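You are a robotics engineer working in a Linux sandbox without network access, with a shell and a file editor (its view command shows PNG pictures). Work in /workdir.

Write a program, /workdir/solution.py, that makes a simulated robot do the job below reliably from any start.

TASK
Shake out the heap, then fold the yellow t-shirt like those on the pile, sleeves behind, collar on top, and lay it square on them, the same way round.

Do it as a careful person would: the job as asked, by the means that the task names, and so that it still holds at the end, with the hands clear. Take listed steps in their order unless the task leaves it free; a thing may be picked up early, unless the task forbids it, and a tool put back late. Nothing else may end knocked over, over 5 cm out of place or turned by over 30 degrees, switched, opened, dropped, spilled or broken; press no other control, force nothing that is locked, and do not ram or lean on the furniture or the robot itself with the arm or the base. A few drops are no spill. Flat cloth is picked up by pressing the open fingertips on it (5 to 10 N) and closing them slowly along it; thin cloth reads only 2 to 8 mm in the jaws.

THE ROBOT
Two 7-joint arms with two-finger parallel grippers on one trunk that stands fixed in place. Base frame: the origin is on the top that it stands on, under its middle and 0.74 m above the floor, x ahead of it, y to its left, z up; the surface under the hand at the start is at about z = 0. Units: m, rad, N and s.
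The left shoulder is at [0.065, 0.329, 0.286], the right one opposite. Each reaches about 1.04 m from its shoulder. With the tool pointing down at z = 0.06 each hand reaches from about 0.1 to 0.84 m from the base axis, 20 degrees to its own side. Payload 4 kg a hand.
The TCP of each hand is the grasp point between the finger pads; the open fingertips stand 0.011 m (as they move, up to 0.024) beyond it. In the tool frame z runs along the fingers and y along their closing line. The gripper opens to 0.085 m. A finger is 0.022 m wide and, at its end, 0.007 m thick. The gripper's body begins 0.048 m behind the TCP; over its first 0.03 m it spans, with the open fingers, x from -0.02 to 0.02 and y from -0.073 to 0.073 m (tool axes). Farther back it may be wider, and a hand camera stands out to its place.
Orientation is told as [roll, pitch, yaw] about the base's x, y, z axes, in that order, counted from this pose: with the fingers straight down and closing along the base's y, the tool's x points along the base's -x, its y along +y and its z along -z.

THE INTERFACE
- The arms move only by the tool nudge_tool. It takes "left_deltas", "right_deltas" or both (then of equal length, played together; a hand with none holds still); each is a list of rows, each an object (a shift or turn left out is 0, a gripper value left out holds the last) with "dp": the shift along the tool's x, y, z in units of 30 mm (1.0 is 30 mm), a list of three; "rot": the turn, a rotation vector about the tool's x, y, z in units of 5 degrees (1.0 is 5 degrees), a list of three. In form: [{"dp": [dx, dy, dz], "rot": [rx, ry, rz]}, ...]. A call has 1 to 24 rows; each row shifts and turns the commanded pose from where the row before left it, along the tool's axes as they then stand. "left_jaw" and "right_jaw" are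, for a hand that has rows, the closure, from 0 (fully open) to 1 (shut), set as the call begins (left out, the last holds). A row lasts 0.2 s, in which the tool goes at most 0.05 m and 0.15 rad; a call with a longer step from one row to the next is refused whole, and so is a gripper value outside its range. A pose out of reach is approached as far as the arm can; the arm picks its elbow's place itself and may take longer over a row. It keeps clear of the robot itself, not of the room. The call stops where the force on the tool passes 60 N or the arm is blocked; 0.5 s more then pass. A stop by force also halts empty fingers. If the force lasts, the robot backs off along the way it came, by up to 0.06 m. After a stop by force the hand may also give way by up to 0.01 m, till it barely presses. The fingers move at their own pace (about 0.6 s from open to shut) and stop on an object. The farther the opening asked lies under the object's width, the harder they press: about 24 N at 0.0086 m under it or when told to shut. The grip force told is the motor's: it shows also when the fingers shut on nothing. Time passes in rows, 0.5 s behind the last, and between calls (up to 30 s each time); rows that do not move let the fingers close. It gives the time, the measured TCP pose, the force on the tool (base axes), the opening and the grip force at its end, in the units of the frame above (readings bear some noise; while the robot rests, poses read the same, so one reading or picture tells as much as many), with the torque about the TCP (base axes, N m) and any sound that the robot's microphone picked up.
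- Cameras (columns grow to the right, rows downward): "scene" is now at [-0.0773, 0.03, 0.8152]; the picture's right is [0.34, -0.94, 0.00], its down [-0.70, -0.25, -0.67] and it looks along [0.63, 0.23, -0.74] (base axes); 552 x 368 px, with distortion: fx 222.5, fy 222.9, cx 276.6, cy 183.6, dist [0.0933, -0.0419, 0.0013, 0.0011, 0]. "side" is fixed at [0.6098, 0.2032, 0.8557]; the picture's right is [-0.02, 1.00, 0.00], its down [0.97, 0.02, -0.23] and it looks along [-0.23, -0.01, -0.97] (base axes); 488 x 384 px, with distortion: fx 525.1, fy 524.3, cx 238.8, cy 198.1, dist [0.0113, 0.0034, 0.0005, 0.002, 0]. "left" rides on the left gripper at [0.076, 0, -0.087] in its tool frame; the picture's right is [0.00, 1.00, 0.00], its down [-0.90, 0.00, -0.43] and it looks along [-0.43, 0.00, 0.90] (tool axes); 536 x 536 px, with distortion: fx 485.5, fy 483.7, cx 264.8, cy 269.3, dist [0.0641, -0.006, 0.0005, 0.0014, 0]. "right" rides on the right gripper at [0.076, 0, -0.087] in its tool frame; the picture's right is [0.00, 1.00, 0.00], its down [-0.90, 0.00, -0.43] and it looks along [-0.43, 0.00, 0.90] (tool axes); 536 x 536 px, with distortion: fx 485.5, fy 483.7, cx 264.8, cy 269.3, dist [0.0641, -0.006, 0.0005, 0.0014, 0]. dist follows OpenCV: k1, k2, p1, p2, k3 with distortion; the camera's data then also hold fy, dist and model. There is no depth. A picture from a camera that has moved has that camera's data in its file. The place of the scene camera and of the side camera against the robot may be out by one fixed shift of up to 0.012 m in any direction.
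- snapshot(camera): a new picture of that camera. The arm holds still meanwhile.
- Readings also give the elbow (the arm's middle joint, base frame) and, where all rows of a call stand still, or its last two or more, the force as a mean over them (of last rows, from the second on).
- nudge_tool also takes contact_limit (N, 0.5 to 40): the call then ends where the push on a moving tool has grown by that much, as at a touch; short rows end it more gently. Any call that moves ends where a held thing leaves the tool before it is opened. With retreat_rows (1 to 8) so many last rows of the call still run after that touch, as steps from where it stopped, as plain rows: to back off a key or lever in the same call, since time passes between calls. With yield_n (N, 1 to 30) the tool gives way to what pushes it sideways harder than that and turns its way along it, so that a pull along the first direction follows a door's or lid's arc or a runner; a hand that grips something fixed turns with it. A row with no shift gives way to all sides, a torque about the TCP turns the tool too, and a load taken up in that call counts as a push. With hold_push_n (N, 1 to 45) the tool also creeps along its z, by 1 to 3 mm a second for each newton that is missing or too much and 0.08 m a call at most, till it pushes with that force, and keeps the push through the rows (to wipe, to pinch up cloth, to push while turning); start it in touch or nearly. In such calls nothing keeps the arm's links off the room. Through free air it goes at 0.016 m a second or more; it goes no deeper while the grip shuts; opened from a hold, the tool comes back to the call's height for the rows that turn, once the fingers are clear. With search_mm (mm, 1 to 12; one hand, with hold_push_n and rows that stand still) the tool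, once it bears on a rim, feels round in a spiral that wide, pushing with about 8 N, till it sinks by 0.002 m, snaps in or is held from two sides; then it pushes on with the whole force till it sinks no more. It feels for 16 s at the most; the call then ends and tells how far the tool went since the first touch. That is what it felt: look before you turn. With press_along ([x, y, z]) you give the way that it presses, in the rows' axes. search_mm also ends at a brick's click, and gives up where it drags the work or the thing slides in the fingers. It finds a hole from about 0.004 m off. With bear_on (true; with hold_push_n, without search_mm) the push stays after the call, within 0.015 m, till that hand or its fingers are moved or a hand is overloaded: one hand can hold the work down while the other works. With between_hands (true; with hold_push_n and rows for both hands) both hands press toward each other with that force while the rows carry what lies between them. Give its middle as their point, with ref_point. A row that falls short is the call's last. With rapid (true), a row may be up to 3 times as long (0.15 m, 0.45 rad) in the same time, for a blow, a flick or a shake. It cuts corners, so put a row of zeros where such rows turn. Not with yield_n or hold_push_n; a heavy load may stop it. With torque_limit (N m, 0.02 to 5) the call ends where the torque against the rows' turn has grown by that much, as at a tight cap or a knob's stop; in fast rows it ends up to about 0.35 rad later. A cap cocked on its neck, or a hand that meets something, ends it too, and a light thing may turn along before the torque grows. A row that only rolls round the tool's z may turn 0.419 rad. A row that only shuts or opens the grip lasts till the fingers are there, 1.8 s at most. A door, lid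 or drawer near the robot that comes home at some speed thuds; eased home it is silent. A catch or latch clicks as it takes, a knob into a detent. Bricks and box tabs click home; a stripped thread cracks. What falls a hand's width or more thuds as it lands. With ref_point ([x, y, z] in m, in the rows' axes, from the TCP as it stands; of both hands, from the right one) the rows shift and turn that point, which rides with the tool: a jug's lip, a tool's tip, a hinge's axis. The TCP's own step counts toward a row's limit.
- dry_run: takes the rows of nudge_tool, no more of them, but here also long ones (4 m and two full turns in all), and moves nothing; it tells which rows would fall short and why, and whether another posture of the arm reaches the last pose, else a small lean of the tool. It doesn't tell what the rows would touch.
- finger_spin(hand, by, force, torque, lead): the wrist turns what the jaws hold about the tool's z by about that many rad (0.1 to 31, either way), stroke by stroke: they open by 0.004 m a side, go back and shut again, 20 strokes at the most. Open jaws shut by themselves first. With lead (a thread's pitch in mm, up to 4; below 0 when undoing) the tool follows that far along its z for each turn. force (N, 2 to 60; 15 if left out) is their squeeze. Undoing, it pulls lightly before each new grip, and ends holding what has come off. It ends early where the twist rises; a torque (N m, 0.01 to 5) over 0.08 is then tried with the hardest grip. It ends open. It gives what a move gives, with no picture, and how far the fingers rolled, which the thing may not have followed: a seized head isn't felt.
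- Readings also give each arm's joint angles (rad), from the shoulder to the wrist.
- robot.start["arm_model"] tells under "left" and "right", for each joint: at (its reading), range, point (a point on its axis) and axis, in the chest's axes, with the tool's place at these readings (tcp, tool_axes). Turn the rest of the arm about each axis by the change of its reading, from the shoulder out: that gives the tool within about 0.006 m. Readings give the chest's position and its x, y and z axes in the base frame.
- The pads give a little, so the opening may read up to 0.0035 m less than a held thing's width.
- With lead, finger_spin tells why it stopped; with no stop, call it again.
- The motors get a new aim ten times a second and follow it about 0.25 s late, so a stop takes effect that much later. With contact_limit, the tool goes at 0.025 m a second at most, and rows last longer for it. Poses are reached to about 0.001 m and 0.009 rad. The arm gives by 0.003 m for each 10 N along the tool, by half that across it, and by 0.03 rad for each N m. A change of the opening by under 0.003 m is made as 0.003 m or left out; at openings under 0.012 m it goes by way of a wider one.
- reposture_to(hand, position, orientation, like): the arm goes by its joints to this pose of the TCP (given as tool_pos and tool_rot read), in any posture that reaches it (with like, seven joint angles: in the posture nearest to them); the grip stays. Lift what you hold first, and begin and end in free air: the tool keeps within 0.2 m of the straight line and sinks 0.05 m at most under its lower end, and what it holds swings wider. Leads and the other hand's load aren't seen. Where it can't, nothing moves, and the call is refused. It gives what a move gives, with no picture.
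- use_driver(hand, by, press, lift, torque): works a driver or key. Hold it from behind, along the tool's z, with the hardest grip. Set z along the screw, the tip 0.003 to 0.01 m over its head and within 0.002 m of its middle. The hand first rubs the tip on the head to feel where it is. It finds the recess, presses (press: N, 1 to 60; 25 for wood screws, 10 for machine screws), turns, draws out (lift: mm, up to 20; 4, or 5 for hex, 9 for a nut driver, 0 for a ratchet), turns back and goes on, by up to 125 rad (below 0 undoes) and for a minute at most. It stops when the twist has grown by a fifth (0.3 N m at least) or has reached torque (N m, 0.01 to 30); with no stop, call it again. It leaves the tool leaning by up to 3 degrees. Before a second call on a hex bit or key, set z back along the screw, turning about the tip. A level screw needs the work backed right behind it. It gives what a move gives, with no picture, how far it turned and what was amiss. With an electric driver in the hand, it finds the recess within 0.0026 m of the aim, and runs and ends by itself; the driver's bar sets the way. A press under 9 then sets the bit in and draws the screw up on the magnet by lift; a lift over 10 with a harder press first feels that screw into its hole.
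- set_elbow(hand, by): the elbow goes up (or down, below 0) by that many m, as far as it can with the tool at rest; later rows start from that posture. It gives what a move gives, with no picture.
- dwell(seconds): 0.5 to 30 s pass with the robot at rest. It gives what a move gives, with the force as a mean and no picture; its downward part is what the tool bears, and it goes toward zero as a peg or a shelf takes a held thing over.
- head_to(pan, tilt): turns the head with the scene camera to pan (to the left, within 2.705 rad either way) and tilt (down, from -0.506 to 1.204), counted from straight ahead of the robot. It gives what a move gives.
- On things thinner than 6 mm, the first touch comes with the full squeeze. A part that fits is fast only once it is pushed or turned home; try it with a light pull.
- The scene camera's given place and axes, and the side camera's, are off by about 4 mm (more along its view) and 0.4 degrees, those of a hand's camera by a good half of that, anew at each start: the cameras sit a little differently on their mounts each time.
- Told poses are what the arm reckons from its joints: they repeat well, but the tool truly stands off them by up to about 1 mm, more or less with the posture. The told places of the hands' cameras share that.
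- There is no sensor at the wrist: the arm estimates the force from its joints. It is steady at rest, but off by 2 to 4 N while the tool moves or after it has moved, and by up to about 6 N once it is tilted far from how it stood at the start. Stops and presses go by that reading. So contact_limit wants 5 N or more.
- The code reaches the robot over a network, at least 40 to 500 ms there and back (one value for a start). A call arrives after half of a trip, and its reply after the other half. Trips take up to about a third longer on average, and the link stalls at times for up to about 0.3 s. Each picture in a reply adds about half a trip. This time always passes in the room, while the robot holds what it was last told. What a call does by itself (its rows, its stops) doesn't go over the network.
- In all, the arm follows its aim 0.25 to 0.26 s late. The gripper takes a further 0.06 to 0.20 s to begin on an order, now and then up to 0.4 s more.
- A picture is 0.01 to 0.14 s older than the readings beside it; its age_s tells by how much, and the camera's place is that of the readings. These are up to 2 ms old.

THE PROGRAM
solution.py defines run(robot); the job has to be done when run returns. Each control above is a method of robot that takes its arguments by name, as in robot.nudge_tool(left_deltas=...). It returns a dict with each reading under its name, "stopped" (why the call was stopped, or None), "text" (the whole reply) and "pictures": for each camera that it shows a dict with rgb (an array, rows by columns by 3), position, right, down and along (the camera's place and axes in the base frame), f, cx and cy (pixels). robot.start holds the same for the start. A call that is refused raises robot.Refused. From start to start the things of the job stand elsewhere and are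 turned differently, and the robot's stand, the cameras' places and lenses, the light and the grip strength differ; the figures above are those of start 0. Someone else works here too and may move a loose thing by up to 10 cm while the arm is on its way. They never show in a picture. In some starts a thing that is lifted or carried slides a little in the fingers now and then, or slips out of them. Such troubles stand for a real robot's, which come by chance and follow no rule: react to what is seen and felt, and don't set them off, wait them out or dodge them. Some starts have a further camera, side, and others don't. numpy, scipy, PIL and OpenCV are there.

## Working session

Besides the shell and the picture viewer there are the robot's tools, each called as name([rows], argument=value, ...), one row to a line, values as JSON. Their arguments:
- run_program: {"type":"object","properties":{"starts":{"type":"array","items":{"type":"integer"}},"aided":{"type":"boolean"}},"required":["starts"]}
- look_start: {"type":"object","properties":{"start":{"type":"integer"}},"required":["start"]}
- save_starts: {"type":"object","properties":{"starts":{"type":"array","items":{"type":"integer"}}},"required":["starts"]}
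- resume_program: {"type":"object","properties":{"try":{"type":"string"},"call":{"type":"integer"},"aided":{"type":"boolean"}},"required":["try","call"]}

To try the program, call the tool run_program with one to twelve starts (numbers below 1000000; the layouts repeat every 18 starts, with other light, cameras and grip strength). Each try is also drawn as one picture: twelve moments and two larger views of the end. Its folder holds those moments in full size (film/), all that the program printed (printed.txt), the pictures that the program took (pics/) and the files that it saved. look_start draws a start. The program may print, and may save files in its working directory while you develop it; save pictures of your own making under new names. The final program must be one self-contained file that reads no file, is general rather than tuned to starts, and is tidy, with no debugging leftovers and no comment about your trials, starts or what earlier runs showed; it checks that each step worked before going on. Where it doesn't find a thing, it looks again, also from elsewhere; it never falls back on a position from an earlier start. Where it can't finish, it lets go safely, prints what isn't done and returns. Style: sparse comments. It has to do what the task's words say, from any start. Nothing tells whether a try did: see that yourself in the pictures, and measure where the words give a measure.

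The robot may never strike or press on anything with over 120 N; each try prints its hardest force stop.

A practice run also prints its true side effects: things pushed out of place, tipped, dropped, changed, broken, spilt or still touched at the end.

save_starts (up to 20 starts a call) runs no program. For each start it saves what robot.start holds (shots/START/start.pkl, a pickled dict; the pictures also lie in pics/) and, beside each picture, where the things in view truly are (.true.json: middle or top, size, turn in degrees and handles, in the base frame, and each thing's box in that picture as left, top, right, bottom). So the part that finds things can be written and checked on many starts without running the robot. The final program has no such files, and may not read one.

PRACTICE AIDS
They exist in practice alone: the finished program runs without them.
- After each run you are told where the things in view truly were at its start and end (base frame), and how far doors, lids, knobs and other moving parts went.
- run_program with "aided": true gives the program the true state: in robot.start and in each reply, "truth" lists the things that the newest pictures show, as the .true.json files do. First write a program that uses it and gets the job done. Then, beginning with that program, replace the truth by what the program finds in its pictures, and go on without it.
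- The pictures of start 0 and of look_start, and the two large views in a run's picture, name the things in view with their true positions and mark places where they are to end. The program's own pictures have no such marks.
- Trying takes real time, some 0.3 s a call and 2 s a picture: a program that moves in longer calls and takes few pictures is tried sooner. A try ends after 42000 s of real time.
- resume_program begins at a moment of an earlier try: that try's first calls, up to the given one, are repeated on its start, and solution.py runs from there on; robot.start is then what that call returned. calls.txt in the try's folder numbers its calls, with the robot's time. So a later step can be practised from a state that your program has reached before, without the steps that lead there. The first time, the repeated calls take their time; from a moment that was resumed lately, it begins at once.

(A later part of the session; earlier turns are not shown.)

View /workdir/dev/v/a.png

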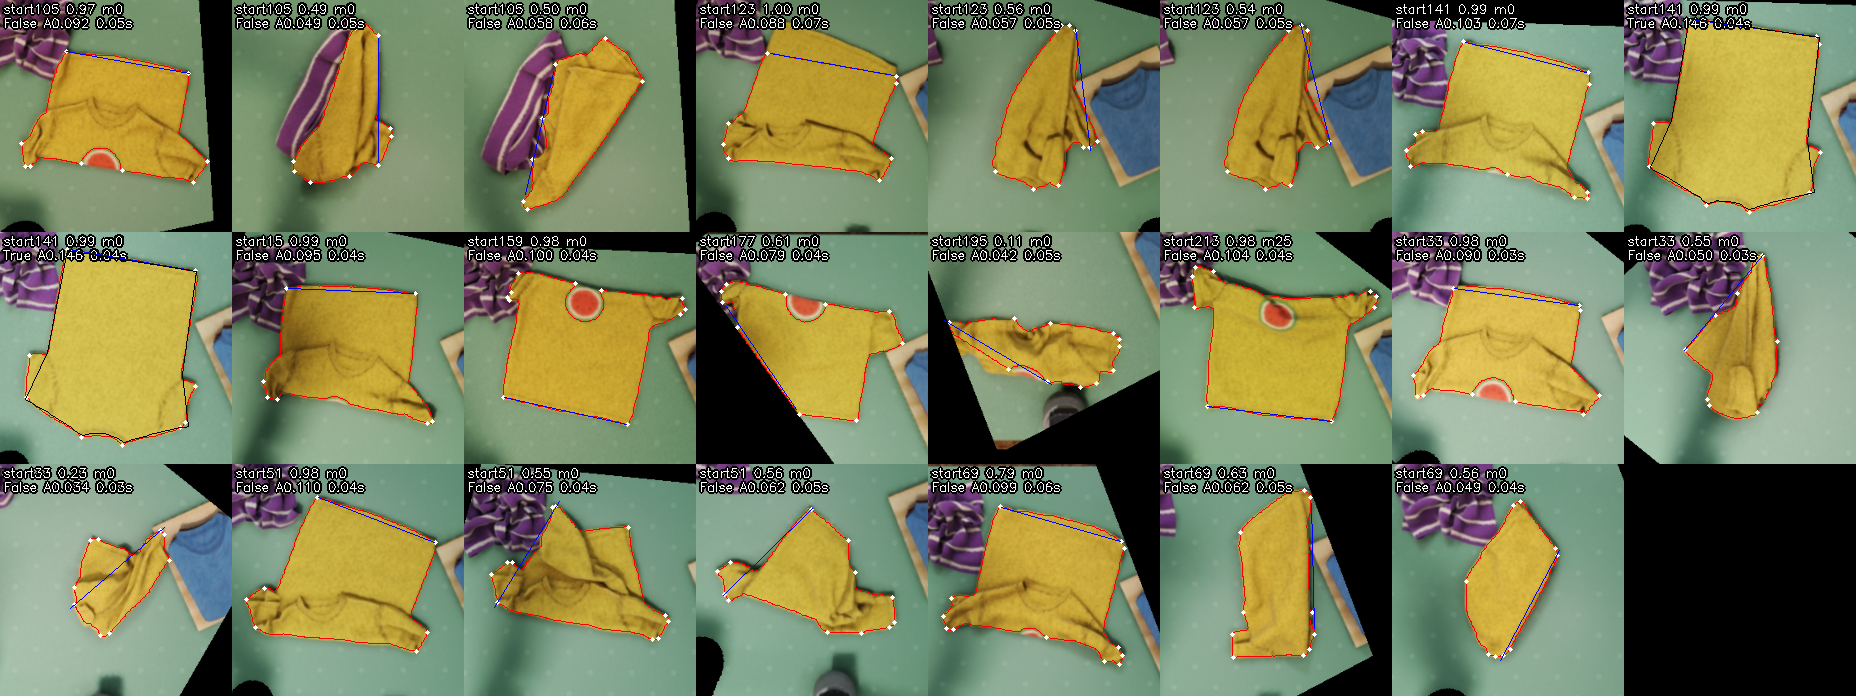

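```bash
cd /workdir; ls; ls dev dev/src runs; cat dev/src/1_arm.py
```

```text
dev
pics
runs
shots
solution.py
start0
dev:
c1.py
e.py
fake.py
geo.py
kin.py
lay.py
ld.py
lib.py
load.txt
mont.py
mont0.py
mont1.py
o1.py
old
p1.py
src
t1.py
v
v1.py
v2.py
vl.py
x1.py

dev/src:
1_arm.py
2_see.py
3_shape.py
8_log.py

runs:
002_start0
003_start0
004_start10
004_start15
004_start6
005_start15
005_start33
005_start51
006_start105
006_start123
006_start141
006_start15
006_start159
006_start177
006_start195
006_start213
006_start33
006_start51
006_start69
006_start87
007_start18
007_start19
007_start20
007_start21
007_start22
007_start23
007_start25
007_start27
007_start29
007_start30
007_start32
007_start35
"""Shake out the yellow t-shirt, fold it, and lay it on the pile.

The heap is lifted by two far corners and laid out, lifted again by its hem and laid flat on its
front. Both sides are folded in, the collar end is folded over, and the packet is carried to the pile.
"""
import math

import cv2
import numpy as np
from scipy.ndimage import map_coordinates
from scipy.optimize import least_squares
from scipy.spatial.transform import Rotation

HANDS = ('left', 'right')
SIDE = {'left': 1.0, 'right': -1.0}
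SHOULDER = {h: np.array([0.06, 0.33 * SIDE[h], 0.286]) for h in HANDS}
UPPER, FORE, HAND = 0.421, 0.314, 0.309
TIP = 0.0237                      # TCP to fingertips at small openings
FULL = 0.085
CAMERA = np.array([0.076, 0.0, -0.087])
DOWN = np.diag([-1.0, 1.0, -1.0])
UP = np.array([0.0, 0.0, 1.0])
norm = np.linalg.norm


class Trouble(Exception):
    """A step went wrong in a way that a fresh look may mend."""


def vec(*a):
    return np.array(a, float)


def unit(v):
    return v / np.maximum(norm(v, axis=-1, keepdims=True), 1e-9)


def heading(a):
    return np.stack([np.cos(a), np.sin(a)], -1)


def bearing(v):
    return np.arctan2(v[..., 1], v[..., 0])


def perp(v):
    return np.stack([-v[..., 1], v[..., 0]], -1)


def wrap(a):
    return (a + math.pi) % (2 * math.pi) - math.pi


def over(v):
    return np.maximum(v, 0)


# A pose is [x, y, z, yaw, lean x, lean y]; the lean is the way the fingers point, in rad off the vertical.

def tilt(lean):
    v = np.stack([lean[..., 1], -lean[..., 0], 0 * lean[..., 0]], -1)
    return Rotation.from_rotvec(v.reshape(-1, 3)).as_matrix().reshape(v.shape + (3,))


def axes(q):
    c, s = np.cos(q[..., 3]), np.sin(q[..., 3])
    o = 0 * c
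    return tilt(q[..., 4:]) @ np.stack([-c, -s, o, -s, c, o, o, o, o - 1], -1).reshape(c.shape + (3, 3))


def to_pose(h, p, R, roll=0.0):
    """The pose at p with axes R whose yaw puts the last joint nearest to roll."""
    lean = unit(R[..., :2, 2]) * np.arccos(np.clip(-R[..., 2:, 2], -1, 1))
    yaw = bearing(-(np.swapaxes(tilt(lean), -1, -2) @ R)[..., 0])
    q = np.concatenate([p, yaw[..., None], lean], -1)
    q[..., 3] += 2 * math.pi * SIDE[h] * np.round((roll_joint(h, q) - roll) / (2 * math.pi))
    return q


def shifted(q, dz=0.0, dxy=(0.0, 0.0)):
    return q + vec(dxy[0], dxy[1], dz, 0, 0, 0)


def fingertips(q):
    return q[:3] + TIP * axes(q)[:, 2]


def azimuth(h, q):
    d = q[..., :2] - HAND * np.sin(q[..., 4:]) - SHOULDER[h][:2]
    return np.arctan2(d[..., 1], np.maximum(d[..., 0], 0.02))


def roll_joint(h, q):
    return math.pi - SIDE[h] * (q[..., 3] - azimuth(h, q))


def posture(h, q, R):
    """Elbow, wrist, shoulder-to-wrist distance and wrist bend, with the elbow up."""
    wrist = q[..., :3] - HAND * R[..., 2]
    span = norm(wrist - SHOULDER[h], axis=-1, keepdims=True)
    e = (wrist - SHOULDER[h]) / span
    c = np.minimum(span, UPPER + FORE - 1e-3)
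    a = np.clip((UPPER ** 2 - FORE ** 2 + c * c) / (2 * c), -UPPER, UPPER)
    elbow = SHOULDER[h] + a * e + np.sqrt(UPPER ** 2 - a * a) * unit(UP - e * e[..., 2:])
    return elbow, wrist, span[..., 0], np.arccos(np.clip((unit(wrist - elbow) * R[..., 2]).sum(-1), -1, 1))


HAND_BALLS = np.array([[0, 0, 0, .022], [0, .035, -.05, .03], [0, -.035, -.05, .03], [.072, .03, -.105, .028],
                       [.072, -.03, -.105, .028], [0, 0, -.1, .048], [0, 0, -.16, .048], [0, 0, -.23, .05]])
RADII = np.r_[HAND_BALLS[:, 3], np.full(7, 0.055)]
POSTS = np.array([[0, 0, .04], [0, 0, .12], [-.01, 0, .2], [-.04, 0, .3], [-.06, 0, .45], [-.08, 0, .6], [-.06, 0, .78]]
                 + [[.06, y, z] for y in (-.33, .33) for z in (.04, .12, .2, .286)])


def balls(h, q, R=None):
    R = axes(q) if R is None else R
    elbow, wrist, _, _ = posture(h, q, R)
    links = [wrist + (elbow - wrist) * t for t in (0, .25, .5, .75, 1)]
    links += [elbow + (SHOULDER[h] - elbow) * t for t in (.25, .5)]
    return np.concatenate([q[..., None, :3] + HAND_BALLS[:, :3] @ np.swapaxes(R, -1, -2), np.stack(links, -2)], -2)


def gaps(a, b):
    """Distances between two sets of points, along their last two axes."""
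    square = (a * a).sum(-1)[..., :, None] + (b * b).sum(-1)[..., None, :] - 2 * a @ np.swapaxes(b, -1, -2)
    return np.sqrt(over(square))


def clearance(left, right):
    return (gaps(balls('left', left), balls('right', right)) - RADII[:, None] - RADII).min((-1, -2))


def strain(h, q):
    """Zero for an easy pose; it grows near the arm's limits and near the robot's posts."""
    R = axes(q)
    _, wrist, span, bend = posture(h, q, R)
    radius = norm(wrist[..., :2] - SHOULDER[h][:2], axis=-1)
    room = (gaps(balls(h, q, R)[..., :11, :], POSTS) - RADII[:11, None] - 0.05).min((-1, -2))
    return ((over(span - 0.70) / 0.02) ** 2 + (over(0.275 - span) / 0.015) ** 2 + (over(bend - 1.65) / 0.2) ** 2
            + (over(np.abs(roll_joint(h, q)) - 2.4) / 0.4) ** 2 + (over(0.04 - room) / 0.015) ** 2
            + (over(0.24 - radius) / 0.12) ** 2)


def poses_at(point, yaws, leans, gap=0.0):
    """Poses with the fingertips over the point and their lowest corner at its height."""
    q = np.zeros((len(leans), 6))
    q[:, :3], q[:, 3], q[:, 4:] = point, yaws, leans
    R = axes(q)
    q[:, :3] -= TIP * R[:, :, 2]
    q[:, 2] += 0.011 * np.abs(R[:, 2, 0]) + (gap / 2 + 0.007) * np.abs(R[:, 2, 1])
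    return q


LEANS = np.array([(a, b) for a in np.arange(-8, 9) * 0.12 for b in np.arange(-8, 9) * 0.12 if a * a + b * b < 1])


def carry_options(h, point, yaw, lean=(0.0, 0.0), before=None):
    q = poses_at(point, yaw, LEANS + lean)
    cost = strain(h, q) + 3 * (LEANS ** 2).sum(1) + 20 * over(norm(q[:, 4:], axis=1) - (1.2 if point[2] > 0.12 else 0.9))
    if before is not None:
        cost += ((q[:, 4:] - before[4:]) ** 2).sum(1)
    return q, cost


def pinch_options(h, xy, close, slack, later=()):
    """Pinches that close along the given way, give or take slack, and lean only about that line.

    later lists the places that the hand will go to, each with the turn it will have made by then.
    """
    base = bearing(close) - math.pi / 2
    base += round((SIDE[h] * math.pi - base) / math.pi) * math.pi
    half, off, lean = [a.ravel() for a in np.meshgrid([-1, 0, 1], np.linspace(-slack, slack, 5), np.arange(-7, 8) * 0.09)]
    yaws = base + half * math.pi + off
    q = poses_at(vec(*xy, 0), yaws, lean[:, None] * heading(yaws))
    cost = strain(h, q) + 5 * lean ** 2 + off ** 2 + 0.01 * roll_joint(h, q) ** 2
    for place, turn in later:
        moved = q * vec(0, 0, 0, 1, 0, 0) + vec(*place, 0, turn, 0, 0)
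        cost += (over(np.abs(roll_joint(h, moved)) - 2.4) / 0.4) ** 2
    return q, cost


def look_options(h, target, height):
    """Poses whose camera looks down at the target, preferably from the hand's own side."""
    dx, dy, rise, turn = [a.ravel() for a in np.meshgrid(np.arange(-5, 4) * 0.07, np.arange(-5, 6) * 0.07,
                                                         [0.0, -0.08], [-0.6, 0.0, 0.6])]
    offset = np.stack([dx, dy, height + rise], 1)
    along = -unit(offset)
    outward = np.c_[heading(bearing(target - SHOULDER[h][:2]) + turn), 0 * turn]
    upward = unit(outward - (outward * along).sum(1, keepdims=True) * along)
    x, z = unit(0.903 * upward - 0.43 * along), unit(0.903 * along + 0.43 * upward)
    R = np.stack([x, np.cross(z, x), z], -1)
    q = to_pose(h, vec(*target, 0) + offset - R @ CAMERA, R)
    return q, strain(h, q) + 20 * (dx ** 2 + (dy - 0.1 * SIDE[h]) ** 2) - 8 * rise + 0.3 * turn ** 2


def choose(options, room=0.03, keep=40):
    """The cheapest pose of each hand such that the arms keep clear of each other, and the cost."""
    order = {h: np.argsort(cost)[:keep] for h, (_, cost) in options.items()}
    best = {h: options[h][0][order[h][0]] for h in options}
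    if len(options) < 2 or clearance(best['left'], best['right']) > room:
        return best, sum(cost.min() for _, cost in options.values())
    (ql, cl), (qr, cr) = [(options[h][0][order[h]], options[h][1][order[h]]) for h in HANDS]
    a, b = balls('left', ql), balls('right', qr)
    apart = gaps(a.reshape(-1, 3), b.reshape(-1, 3)).reshape(len(a), -1, len(b), len(RADII))
    apart = (apart - RADII[:, None, None] - RADII).min((1, 3))
    total = cl[:, None] + cr + (over(room - apart) / 0.012) ** 2
    i, j = np.unravel_index(total.argmin(), total.shape)
    if apart[i, j] < room / 2 and keep < 160:
        return choose(options, room, 160)
    return {'left': ql[i], 'right': qr[j]}, total[i, j]


def parked(h):
    return vec(0.38, 0.5 * SIDE[h], 0.3, SIDE[h] * (math.pi + 0.4), 0, 0)


class Arms:
    """Both arms, moved through lists of stages; a stage maps each moving hand to a pose."""

    def __init__(self, robot):
        self.robot, self.last = robot, robot.start
        self.aim = {h: self.pose(h) for h in HANDS}

    def pose(self, h):
        R = Rotation.from_euler('xyz', self.last[h + '_tool_rot']).as_matrix() @ DOWN
        return to_pose(h, vec(*self.last[h + '_tool_pos']), R, self.last[h + '_joint angles'][6])

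    def opening(self, h):
        return self.last[h + '_grip_width']

    def rows(self, stages, step, turn):
        now, rows = {h: self.aim[h] for h in stages[0]}, []
        for stage, size in zip(stages, np.broadcast_to(step, len(stages))):
            change = {h: stage[h] - now[h] for h in now}
            n = max(1, *(math.ceil(max(norm(d[:3]) / size, norm(d[3:]) / turn) - 1e-6) for d in change.values()))
            rows += [{h: now[h] + change[h] * (i + 1) / n for h in now} for i in range(n)]
            now = stage
        return rows

    def call(self, rows, jaws=None, **options):
        """One nudge; tells whether it ran to its end."""
        for h in rows[0]:
            q = np.array([self.aim[h]] + [row[h] for row in rows])
            R = axes(q)
            back = np.swapaxes(R[:-1], 1, 2)
            shifts = (back @ np.diff(q[:, :3], axis=0)[..., None])[..., 0] / 0.03
            turns = Rotation.from_matrix(back @ R[1:]).as_rotvec() / math.radians(5)
            options[h + '_deltas'] = [{'dp': s.tolist(), 'rot': t.tolist()} for s, t in zip(shifts, turns)]
            if jaws and h in jaws:
                options[h + '_jaw'] = 1 - jaws[h] / FULL
        self.last = self.robot.nudge_tool(**options)
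        whole = not self.last['stopped'] and 'out of reach' not in self.last['text']
        for h in rows[0]:
            self.aim[h] = rows[-1][h].copy() if whole else self.pose(h)
            if whole and 'hold_push_n' in options:
                self.aim[h][:3] = self.pose(h)[:3] + 0.0003 * options['hold_push_n'] * axes(self.aim[h])[:, 2]
        return whole

    def move(self, stages, step=0.045, jaws=None, rapid=False, holding=False):
        """Plays the stages, passing by rows that are out of reach."""
        turn, options = (0.35, {'rapid': True}) if rapid else (0.135, {})
        rows, misses = self.rows(stages, step, turn), 0
        while rows:
            part = rows[:math.ceil(len(rows) / math.ceil(len(rows) / 24))]
            if self.call(part, jaws, **options):
                rows = rows[len(part):]
                continue
            stopped = self.last['stopped'] or ''
            if stopped and (holding or 'left the tool' not in stopped):
                raise Trouble(stopped)
            misses += 1
            at = int(np.argmin([sum(norm((row[h] - self.aim[h]) * vec(1, 1, 1, .2, .2, .2)) for h in row) for row in part]))
            rest = rows[at + misses:]
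            if not rest and max(norm(rows[-1][h][:3] - self.aim[h][:3]) for h in rows[-1]) < 0.015:
                return
            if misses > 4:
                raise Trouble('a pose is out of reach')
            rest = rest or rows[-1:]
            rows = self.rows(rest[:1], max(np.atleast_1d(step)), turn) + rest[1:]

    def travel(self, goal, jaws=None):
        """Takes the empty hands to the goal by a way on which the arms keep clear of each other."""
        now, goal = dict(self.aim), {**self.aim, **goal}
        high = {h: shifted(now[h], over(min(goal[h][2], 0.3) - now[h][2])) for h in HANDS}
        above = {h: shifted(goal[h], over(min(now[h][2], 0.3) - goal[h][2])) for h in HANDS}
        ways = [[goal], [high, above, goal]]
        for a, b in (HANDS, HANDS[::-1]):
            ways += [[{a: goal[a], b: now[b]}, goal], [{a: now[a], b: parked(b)}, {a: goal[a], b: parked(b)}, goal]]
        ways.append([{h: parked(h) for h in HANDS}, goal])
        least = min(0.04, clearance(now['left'], now['right']), clearance(goal['left'], goal['right']))

        def cost(way):
            rows = self.rows(way, 0.03, 0.15)
            q = {h: np.array([row[h] for row in rows]) for h in HANDS}
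            tight = over(least - 0.003 - clearance(q['left'], q['right']).min())
            return len(rows) * 0.02 + (tight / 0.005) ** 2 + sum(strain(h, q[h]).max() for h in HANDS)

        self.move(min(ways, key=cost), 0.09, jaws, rapid=True)

    def raise_elbows(self):
        """Brings a wound-up arm back to the plain elbow-up posture that the reach model assumes."""
        for h in HANDS:
            joints = self.last[h + '_joint angles']
            if abs(joints[2]) < 0.5:
                continue
            q = self.aim[h]
            like = [-SIDE[h] * azimuth(h, q), 0.2, 0.0, joints[3], 0.0, 1.3, roll_joint(h, q)]
            angles = Rotation.from_matrix(axes(q) @ DOWN).as_euler('xyz')
            try:
                self.last = self.robot.reposture_to(hand=h, position=q[:3].tolist(), orientation=angles.tolist(),
                                                    like=[float(a) for a in like])
            except self.robot.Refused:
                continue
            self.aim[h] = self.pose(h)
```

```bash
cd /workdir; cat dev/src/2_see.py dev/src/3_shape.py dev/src/8_log.py dev/x1.py
```

```text
# Pictures are resampled onto a level plane, as maps whose rows run along x and whose columns run along y.

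CELL = 0.002
CORNER = vec(-0.1, -0.7)
GRID = CORNER + CELL * np.stack(np.meshgrid(np.arange(560), np.arange(760), indexing='ij'), -1)


def project(picture, points):
    d = points - np.asarray(picture['position'])
    depth = d @ np.asarray(picture['along'])
    x, y = (d @ np.asarray(picture[k]) / np.maximum(depth, 1e-3) for k in ('right', 'down'))
    k1, k2, p1, p2, k3 = picture.get('dist', [0] * 5)
    r2 = np.minimum(x * x + y * y, 3.0)
    scale = 1 + r2 * (k1 + r2 * (k2 + r2 * k3))
    u = picture['f'] * (x * scale + 2 * p1 * x * y + p2 * (r2 + 2 * x * x)) + picture['cx']
    v = picture.get('fy', picture['f']) * (y * scale + p1 * (r2 + 2 * y * y) + 2 * p2 * x * y) + picture['cy']
    return np.where((r2 < 2.6)[..., None], np.stack([u, v], -1), -100.0), depth


def disc(radius):
    n = 2 * int(round(radius / CELL)) + 1
    return cv2.getStructuringElement(cv2.MORPH_ELLIPSE, (n, n))


def grown(mask, radius):
    return cv2.distanceTransform((~mask).astype(np.uint8), cv2.DIST_L2, 5) * CELL <= radius


def opened(mask, radius):
    return cv2.morphologyEx(mask.astype(np.uint8), cv2.MORPH_OPEN, disc(radius)) > 0


def closed(mask, radius):
    return cv2.morphologyEx(mask.astype(np.uint8), cv2.MORPH_CLOSE, disc(radius)) > 0


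def blob(mask):
    """The largest patch of the mask, with its holes filled."""
    contours, _ = cv2.findContours(mask.astype(np.uint8), cv2.RETR_EXTERNAL, cv2.CHAIN_APPROX_NONE)
    out = np.zeros(mask.shape, np.uint8)
    if contours:
        cv2.drawContours(out, [max(contours, key=cv2.contourArea)], 0, 1, -1)
    return out > 0


def outline(mask):
    contours, _ = cv2.findContours(mask.astype(np.uint8), cv2.RETR_EXTERNAL, cv2.CHAIN_APPROX_NONE)
    return CORNER + CELL * max(contours, key=cv2.contourArea)[:, 0, ::-1]


def polygon(points):
    out = np.zeros(GRID.shape[:2], np.uint8)
    cv2.fillPoly(out, [np.int32(np.round((points - CORNER) / CELL))[:, ::-1].copy()], 1)
    return out > 0


def sample(chart, points):
    i, j = np.moveaxis(np.int32(np.round((points - CORNER) / CELL)), -1, 0)
    return chart[np.clip(i, 0, chart.shape[0] - 1), np.clip(j, 0, chart.shape[1] - 1)]


def area(mask):
    return mask.sum() * CELL ** 2


class View:
    """One picture, without the parts that the robot hides."""

    def __init__(self, camera, picture, readings):
        self.camera, self.picture, self.maps = camera, picture, {}
        rows, columns = picture['rgb'].shape[:2]
        self.clear = np.zeros((rows, columns), np.uint8)
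        self.clear[2:-2, 2:-2] = 1
        if camera in HANDS:
            v, u = np.mgrid[:rows, :columns]
            self.clear[(v - picture['cy'] > 0.12 * picture['f']) & (np.abs(u - picture['cx']) > 0.32 * picture['f'])] = 0
        for h in HANDS:
            tcp, elbow = vec(*readings[h + '_tool_pos']), vec(*readings[h + '_elbow'])
            R = Rotation.from_euler('xyz', readings[h + '_tool_rot']).as_matrix() @ DOWN
            wrist = tcp - HAND * R[:, 2]
            parts = [(SHOULDER[h] * vec(1, 1, 0), SHOULDER[h], 0.06), (SHOULDER[h], elbow, 0.07), (elbow, wrist, 0.06)]
            if h != camera:
                parts += [(wrist, tcp, 0.075), (tcp + R @ CAMERA, tcp + R @ CAMERA - 0.04 * R[:, 2], 0.06)]
            for a, b, radius in parts:
                for pixel, depth in zip(*project(picture, np.linspace(a, b, 16))):
                    if depth > 0.1 and pixel[0] != -100:
                        cv2.circle(self.clear, tuple(int(c) for c in pixel), int(picture['f'] * radius / depth), 0, -1)

    def on(self, z):
        """Hue, saturation and value on the plane at height z, and where they are seen."""
        if z not in self.maps:
            pixels = project(self.picture, np.dstack([GRID, np.full(GRID.shape[:2], z)]))[0].astype(np.float32)
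            rgb = cv2.GaussianBlur(np.ascontiguousarray(self.picture['rgb']), (0, 0), 0.7)
            rgb = cv2.remap(rgb, pixels, None, cv2.INTER_LINEAR).astype(np.float32) / 255
            seen = cv2.remap(self.clear, pixels, None, cv2.INTER_NEAREST) > 0
            self.maps = {z: (*cv2.split(cv2.cvtColor(rgb, cv2.COLOR_RGB2HSV)), seen)}
        return self.maps[z]


def green(hue, sat, val):
    return (hue > 72) & (hue < 178) & (sat > 0.06) & (val > 0.08)


def blue(hue, sat, val):
    return (hue > 190) & (hue < 232) & (sat > 0.25) & (val > 0.1)


def red(hue, sat, val):
    return ((hue < 17) | (hue > 345)) & (sat > 0.5) & (val > 0.35)


def yellow(hue, sat, val):
    """Cloth is told from wood and floor by comparison with the picture's strongest yellow."""
    sure = (hue > 34) & (hue < 60) & (sat > 0.56) & (val > 0.3)
    usual, full = (np.median(hue[sure]), np.percentile(sat[sure], 65)) if sure.sum() > 500 else (45, 0.78)
    return (hue > usual - 12) & (hue < usual + 16) & (sat > 0.76 * full) & (val > 0.1)


def vote(views, colour, z):
    """The share of the views that see the colour at each place, and where any sees; hand cameras come first."""
    count, total = np.zeros((2,) + GRID.shape[:2], np.float32)
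    for view in views:
        *hsv, seen = view.on(z)
        weight = seen * (1.0 if view.camera in HANDS else 0.01)
        count += weight * colour(*hsv)
        total += weight
    return count / np.maximum(total, 1e-6), total > 0


def find_table(views):
    """The outline of the top, and where it lies bare."""
    bare = opened(vote(views, green, 0.0)[0] > 0.4, 0.008)
    if area(bare) < 0.1:
        return None, None
    top = polygon(cv2.convexHull(outline(blob(closed(bare, 0.02))).astype(np.float32))[:, 0])
    return top, bare & top


class Cloth:
    """The yellow shirt's shape as seen from above."""

    def __init__(self, views, within, z=0.003):
        share, seen = vote(views, yellow, z)
        mask = opened(cv2.GaussianBlur(share * within, (0, 0), 1.0) > 0.55, 0.002)
        motif = (vote(views, red, z)[0] > 0.4) & blob(closed(mask, 0.03))
        self.mask = blob(closed(mask | grown(motif, 0.008), 0.004) if motif.any() else mask)
        self.area = area(self.mask)
        if self.area < 0.015:
            raise Trouble('the yellow t-shirt is not in sight')
        self.motif = area(motif & self.mask)
        self.outline = outline(self.mask)
        self.middle = GRID[self.mask].mean(0)
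        self.whole = area(grown(self.mask, 0.006) & ~seen) < 0.0004

    def covers(self, points):
        return sample(self.mask, points)

    def edge(self, start, way, length):
        """The last point of the cloth on a ray, or None."""
        points = start + np.arange(0, length, 0.001)[:, None] * way
        inside = np.flatnonzero(self.covers(points))
        return points[inside[-1]] if len(inside) else None

    def tip(self, near, way, radius):
        """The point of the outline about a place that lies farthest along a way."""
        points = self.outline[norm(self.outline - near, axis=1) < radius]
        return points[np.argmax(points @ way)] if len(points) else near


def box(points, way):
    """Middle, length along the way and width of the points' bounding box."""
    along, across = points @ way, points @ perp(way)
    middle = (along.max() + along.min()) / 2 * way + (across.max() + across.min()) / 2 * perp(way)
    return middle, np.ptp(along), np.ptp(across)


def long_axis(points):
    angles = np.arange(0, math.pi, 0.005)
    a, b = np.ptp(points @ heading(angles).T, axis=0), np.ptp(points @ perp(heading(angles)).T, axis=0)
    return heading(angles[np.argmin(np.where(a >= b, a * b, np.inf))])


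class Pile:
    """The top shirt of the pile: its height, middle, size and the way that its collar points."""

    def __init__(self, views, top=None):
        if top is None:
            heights = np.arange(0.02, 0.091, 0.01)
            blur = [self.blur(views, z) for z in heights]
            i = int(np.clip(np.argmin(blur), 1, len(heights) - 2))
            bend = blur[i - 1] + blur[i + 1] - 2 * blur[i]
            top = heights[i] + 0.005 * np.clip((blur[i - 1] - blur[i + 1]) / max(bend, 1e-9), -1, 1) + 0.008
        self.top = top
        self.mask = blob(opened(vote(views, blue, top - 0.008)[0] > 0.4, 0.004))
        if not 0.02 < area(self.mask) < 0.08:
            raise Trouble('the pile is not in sight')
        points = outline(self.mask)
        way = long_axis(points)
        self.middle, self.length, self.width = box(points, way)
        ends = [self.notch(points, way * s) for s in (1, -1)]
        self.way = way if ends[0] > ends[1] else -way

    @staticmethod
    def blur(views, z):
        share = vote(views, blue, z)[0]
        return area((share > 0.2) & (share < 0.8) & grown(blob(share > 0.8), 0.03))

    def notch(self, points, way):
        """How far an end falls short of a straight edge; a collar has a dip and sloping shoulders."""
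        along, across = (points - self.middle) @ way, (points - self.middle) @ perp(way)
        end = (along > 0.25 * self.length) & (np.abs(across) < 0.4 * self.width)
        return self.length / 2 - along[end].mean()

    def corners(self, margin):
        a, b = self.way * (self.length / 2 + margin), perp(self.way) * (self.width / 2 + margin)
        return self.middle + np.array([a + b, a - b, -a - b, -a + b])


# The shirt's own frame: s runs from the hem to the collar, t across it.

LENGTH, HALF, SLEEVE = 0.436, 0.158, 0.21
TOP_EDGE = ([0, 0.03, 0.054, 0.064, 0.137, SLEEVE], LENGTH - vec(0.015, 0.011, 0, 0.01, 0.042, 0.07))


def top_edge(t):
    return np.interp(np.abs(t), *TOP_EDGE)


class Frame:
    """Where the shirt lies: the middle of its hem, and the way from the collar to the hem."""

    def __init__(self, hem, way):
        self.hem, self.way, self.across = hem, way, perp(way)

    def at(self, s, t=0.0):
        return self.hem - np.multiply.outer(s, self.way) + np.multiply.outer(t, self.across)

    def local(self, points):
        return (self.hem - points) @ self.way, (points - self.hem) @ self.across

    def fitted(self, cloth, folded=(), half=0.0):
        """The frame moved so that the shirt's edges fit the cloth; the folded sides lie at half."""
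        inner = cv2.distanceTransform(cloth.mask.astype(np.uint8), cv2.DIST_L2, 5)
        outer = cv2.distanceTransform((~cloth.mask).astype(np.uint8), cv2.DIST_L2, 5)
        distance = (outer - inner) * CELL
        edges = []
        for side in (1, -1):
            wide = half - 0.015 if side in folded else 0.135
            t, s = np.arange(0.005, wide, 0.01), np.arange(0.03, 0.22, 0.01)
            edges += [np.c_[0 * t, side * t], np.c_[top_edge(t), side * t]]
            if side not in folded:
                edges.append(np.c_[s, side * (HALF + 0.03 * s)])
            elif len(folded) == 2:
                edges.append(np.c_[1.8 * s, side * half + 0 * s])
        edges = np.concatenate(edges)

        def moved(x):
            way = heading(bearing(self.way) + x[2] / 0.2)
            return Frame(self.at(LENGTH / 2) + x[:2] + way * LENGTH / 2, way)

        def misfit(x):
            return map_coordinates(distance, ((moved(x).at(*edges.T) - CORNER) / CELL).T, order=1, mode='nearest')

        x = np.zeros(3)
        for scale in (0.015, 0.004):
            x = least_squares(lambda y: misfit(y - 1), x + 1, loss='soft_l1', f_scale=scale, diff_step=1e-3).x - 1
        return moved(x)

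    def side(self, cloth, side, s):
        """How far the cloth reaches to one side at each s."""
        points = [cloth.edge(self.at(a), side * self.across, 0.3) for a in np.atleast_1d(s)]
        return np.array([0.0 if p is None else side * self.local(p)[1] for p in points])

    def ends(self, cloth, t):
        """The least and the greatest s of the cloth at each t."""
        s = np.arange(-0.08, 0.55, 0.001)
        inside = [s[cloth.covers(self.at(s, a + 0 * s))] for a in np.atleast_1d(t)]
        return np.array([(a.min(), a.max()) if len(a) else (0.0, 0.0) for a in inside]).T


def corners(cloth):
    points = cv2.approxPolyDP(cloth.outline.astype(np.float32), 0.005, True)[:, 0].astype(float)
    ring = heading(np.arange(24) * math.pi / 12) * 0.025
    return points[cloth.covers(points[:, None] + ring).mean(1) < 0.45]


def find_hem(cloth, expected=None):
    """The straight edge between two square corners that is most like the hem, and how like it is."""
    best, found, points = 0.0, None, corners(cloth)
    t, s = np.linspace(-1, 1, 21), np.linspace(0.02, 0.15, 8)
    for i, a in enumerate(points):
        for b in points[:i]:
            half = norm(a - b) / 2
            if not 0.85 < half / HALF < 1.08:
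                continue
            way = perp(unit(a - b))
            frame = Frame((a + b) / 2, way * np.sign(way @ (a - cloth.middle)))
            edge = (cloth.covers(frame.at(0.018 + 0 * t, t * (half - 0.02)))
                    & ~cloth.covers(frame.at(-0.016 + 0 * t, t * half))).mean()
            sides = [(cloth.covers(frame.at(s, k * (half - 0.015 - 0.1 * s)))
                      & ~cloth.covers(frame.at(s, k * (half + 0.015 + 0.15 * s)))).mean() for k in (1, -1)]
            score = edge * (0.5 + 0.25 * sum(sides)) - 0.5 * abs(half / HALF - 1)
            if expected is not None and expected.way @ frame.way > 0.9 and norm(expected.hem - frame.hem) < 0.1:
                score += 0.15
            if score > best:
                best, found = score, frame
    return found, best


def lies_flat(cloth, frame):
    """Whether the body lies spread out with both sleeves beside it."""
    t, s = np.linspace(-0.12, 0.12, 13), np.arange(0.03, 0.21, 0.02)
    low, high = frame.ends(cloth, t)
    sides = np.array([frame.side(cloth, k, s) for k in (1, -1)])
    sleeves = [frame.side(cloth, k, np.arange(0.27, 0.38, 0.02)).max() for k in (1, -1)]
    return (np.abs(low).max() < 0.02 and np.abs(high - top_edge(t)).max() < 0.022
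            and np.abs(sides - HALF - 0.03 * s).max() < 0.022 and min(sleeves) > 0.17)


# ---- dev only
import os, time
class Logged:
    def __init__(s, robot):
        s.r = robot; s.start = robot.start; s.Refused = robot.Refused; s.f = open('log.txt', 'w'); s.t0 = time.time(); s.n = 0; s.t = 0
    def note(s, *a):
        print('#', *a, file=s.f, flush=True)
    def __getattr__(s, name):
        def call(**kw):
            import traceback
            who = '/'.join(f.name for f in traceback.extract_stack()[:-1] if f.name not in ('run', 'call', 'move', '<module>', '<listcomp>', '<dictcomp>') and 'solution' in f.filename)
            s.n += 1
            try: l = getattr(s.r, name)(**kw)
            except s.Refused as e:
                print(s.n, name, 'REFUSED', e, file=s.f, flush=True); raise
            s.t = l.get('time', s.t)
            if name == 'snapshot':
                for t in l.get('truth') or []:
                    if 'yellow' in t['name']:
                        s.truth = t
                        if getattr(s, 'told', None) != t.get('own_corners'): print('   truth', t.get('centre'), t.get('own_corners'), t.get('neck'), t.get('lies_open'), t.get('top_z'), file=s.f, flush=True)
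                        s.told = t.get('own_corners')
                print(f"{s.n} snap {kw['camera']}", file=s.f, flush=True)
                return l
            known = ('time', 'left_', 'right_', 'chest', 'head pan', 'left joints allow', 'right joints allow', 'stops so far')
            extra = [x for x in l['text'].split('\n') if not x.startswith(known)]
            print(f"{s.n} [{s.t:.1f}|{time.time()-s.t0:.0f}] {name[:5]} {who} {len(kw.get('left_deltas') or kw.get('right_deltas') or [])}", *extra, file=s.f)
            for h in HANDS:
                if h + '_tool_pos' not in l: continue
                R = Rotation.from_euler('xyz', l[h + '_tool_rot']).as_matrix() @ DOWN
                q = to_pose(h, vec(*l[h + '_tool_pos']), R, l[h + '_joint angles'][6])
                print(f"      {h[0]} {l[h+'_tool_pos']} {np.degrees(q[3:]).round().astype(int).tolist()} F{l[h+'_force']} w{l[h+'_grip_width']} q{np.round(l[h+'_joint angles'],2).tolist()}", file=s.f, flush=True)
            return l
        return call
START = int(os.getcwd().split('start')[-1].split('_')[0]) if 'start' in os.getcwd() else 0
def run(robot):
    T={t['name']:t for t in robot.start['truth']}
    robot=Logged(robot); g=Arms(robot)
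    def look(targets,height=0.58):
        q,c=choose({h:look_options(h,targets[h],height) for h in HANDS},0.06); robot.note(c)
        g.travel(q,{h:FULL for h in HANDS}); g.raise_elbows()
        for h in HANDS: robot.snapshot(camera=h)
    look({'left':vec(0.35,0.42),'right':vec(0.35,-0.15)})
    robot.snapshot(camera='scene')
    look({h:vec(*T['folded blue t-shirt']['centre'][:2]) for h in HANDS},0.5)
    look({h:vec(*T['yellow t-shirt']['centre'][:2]) for h in HANDS})
```

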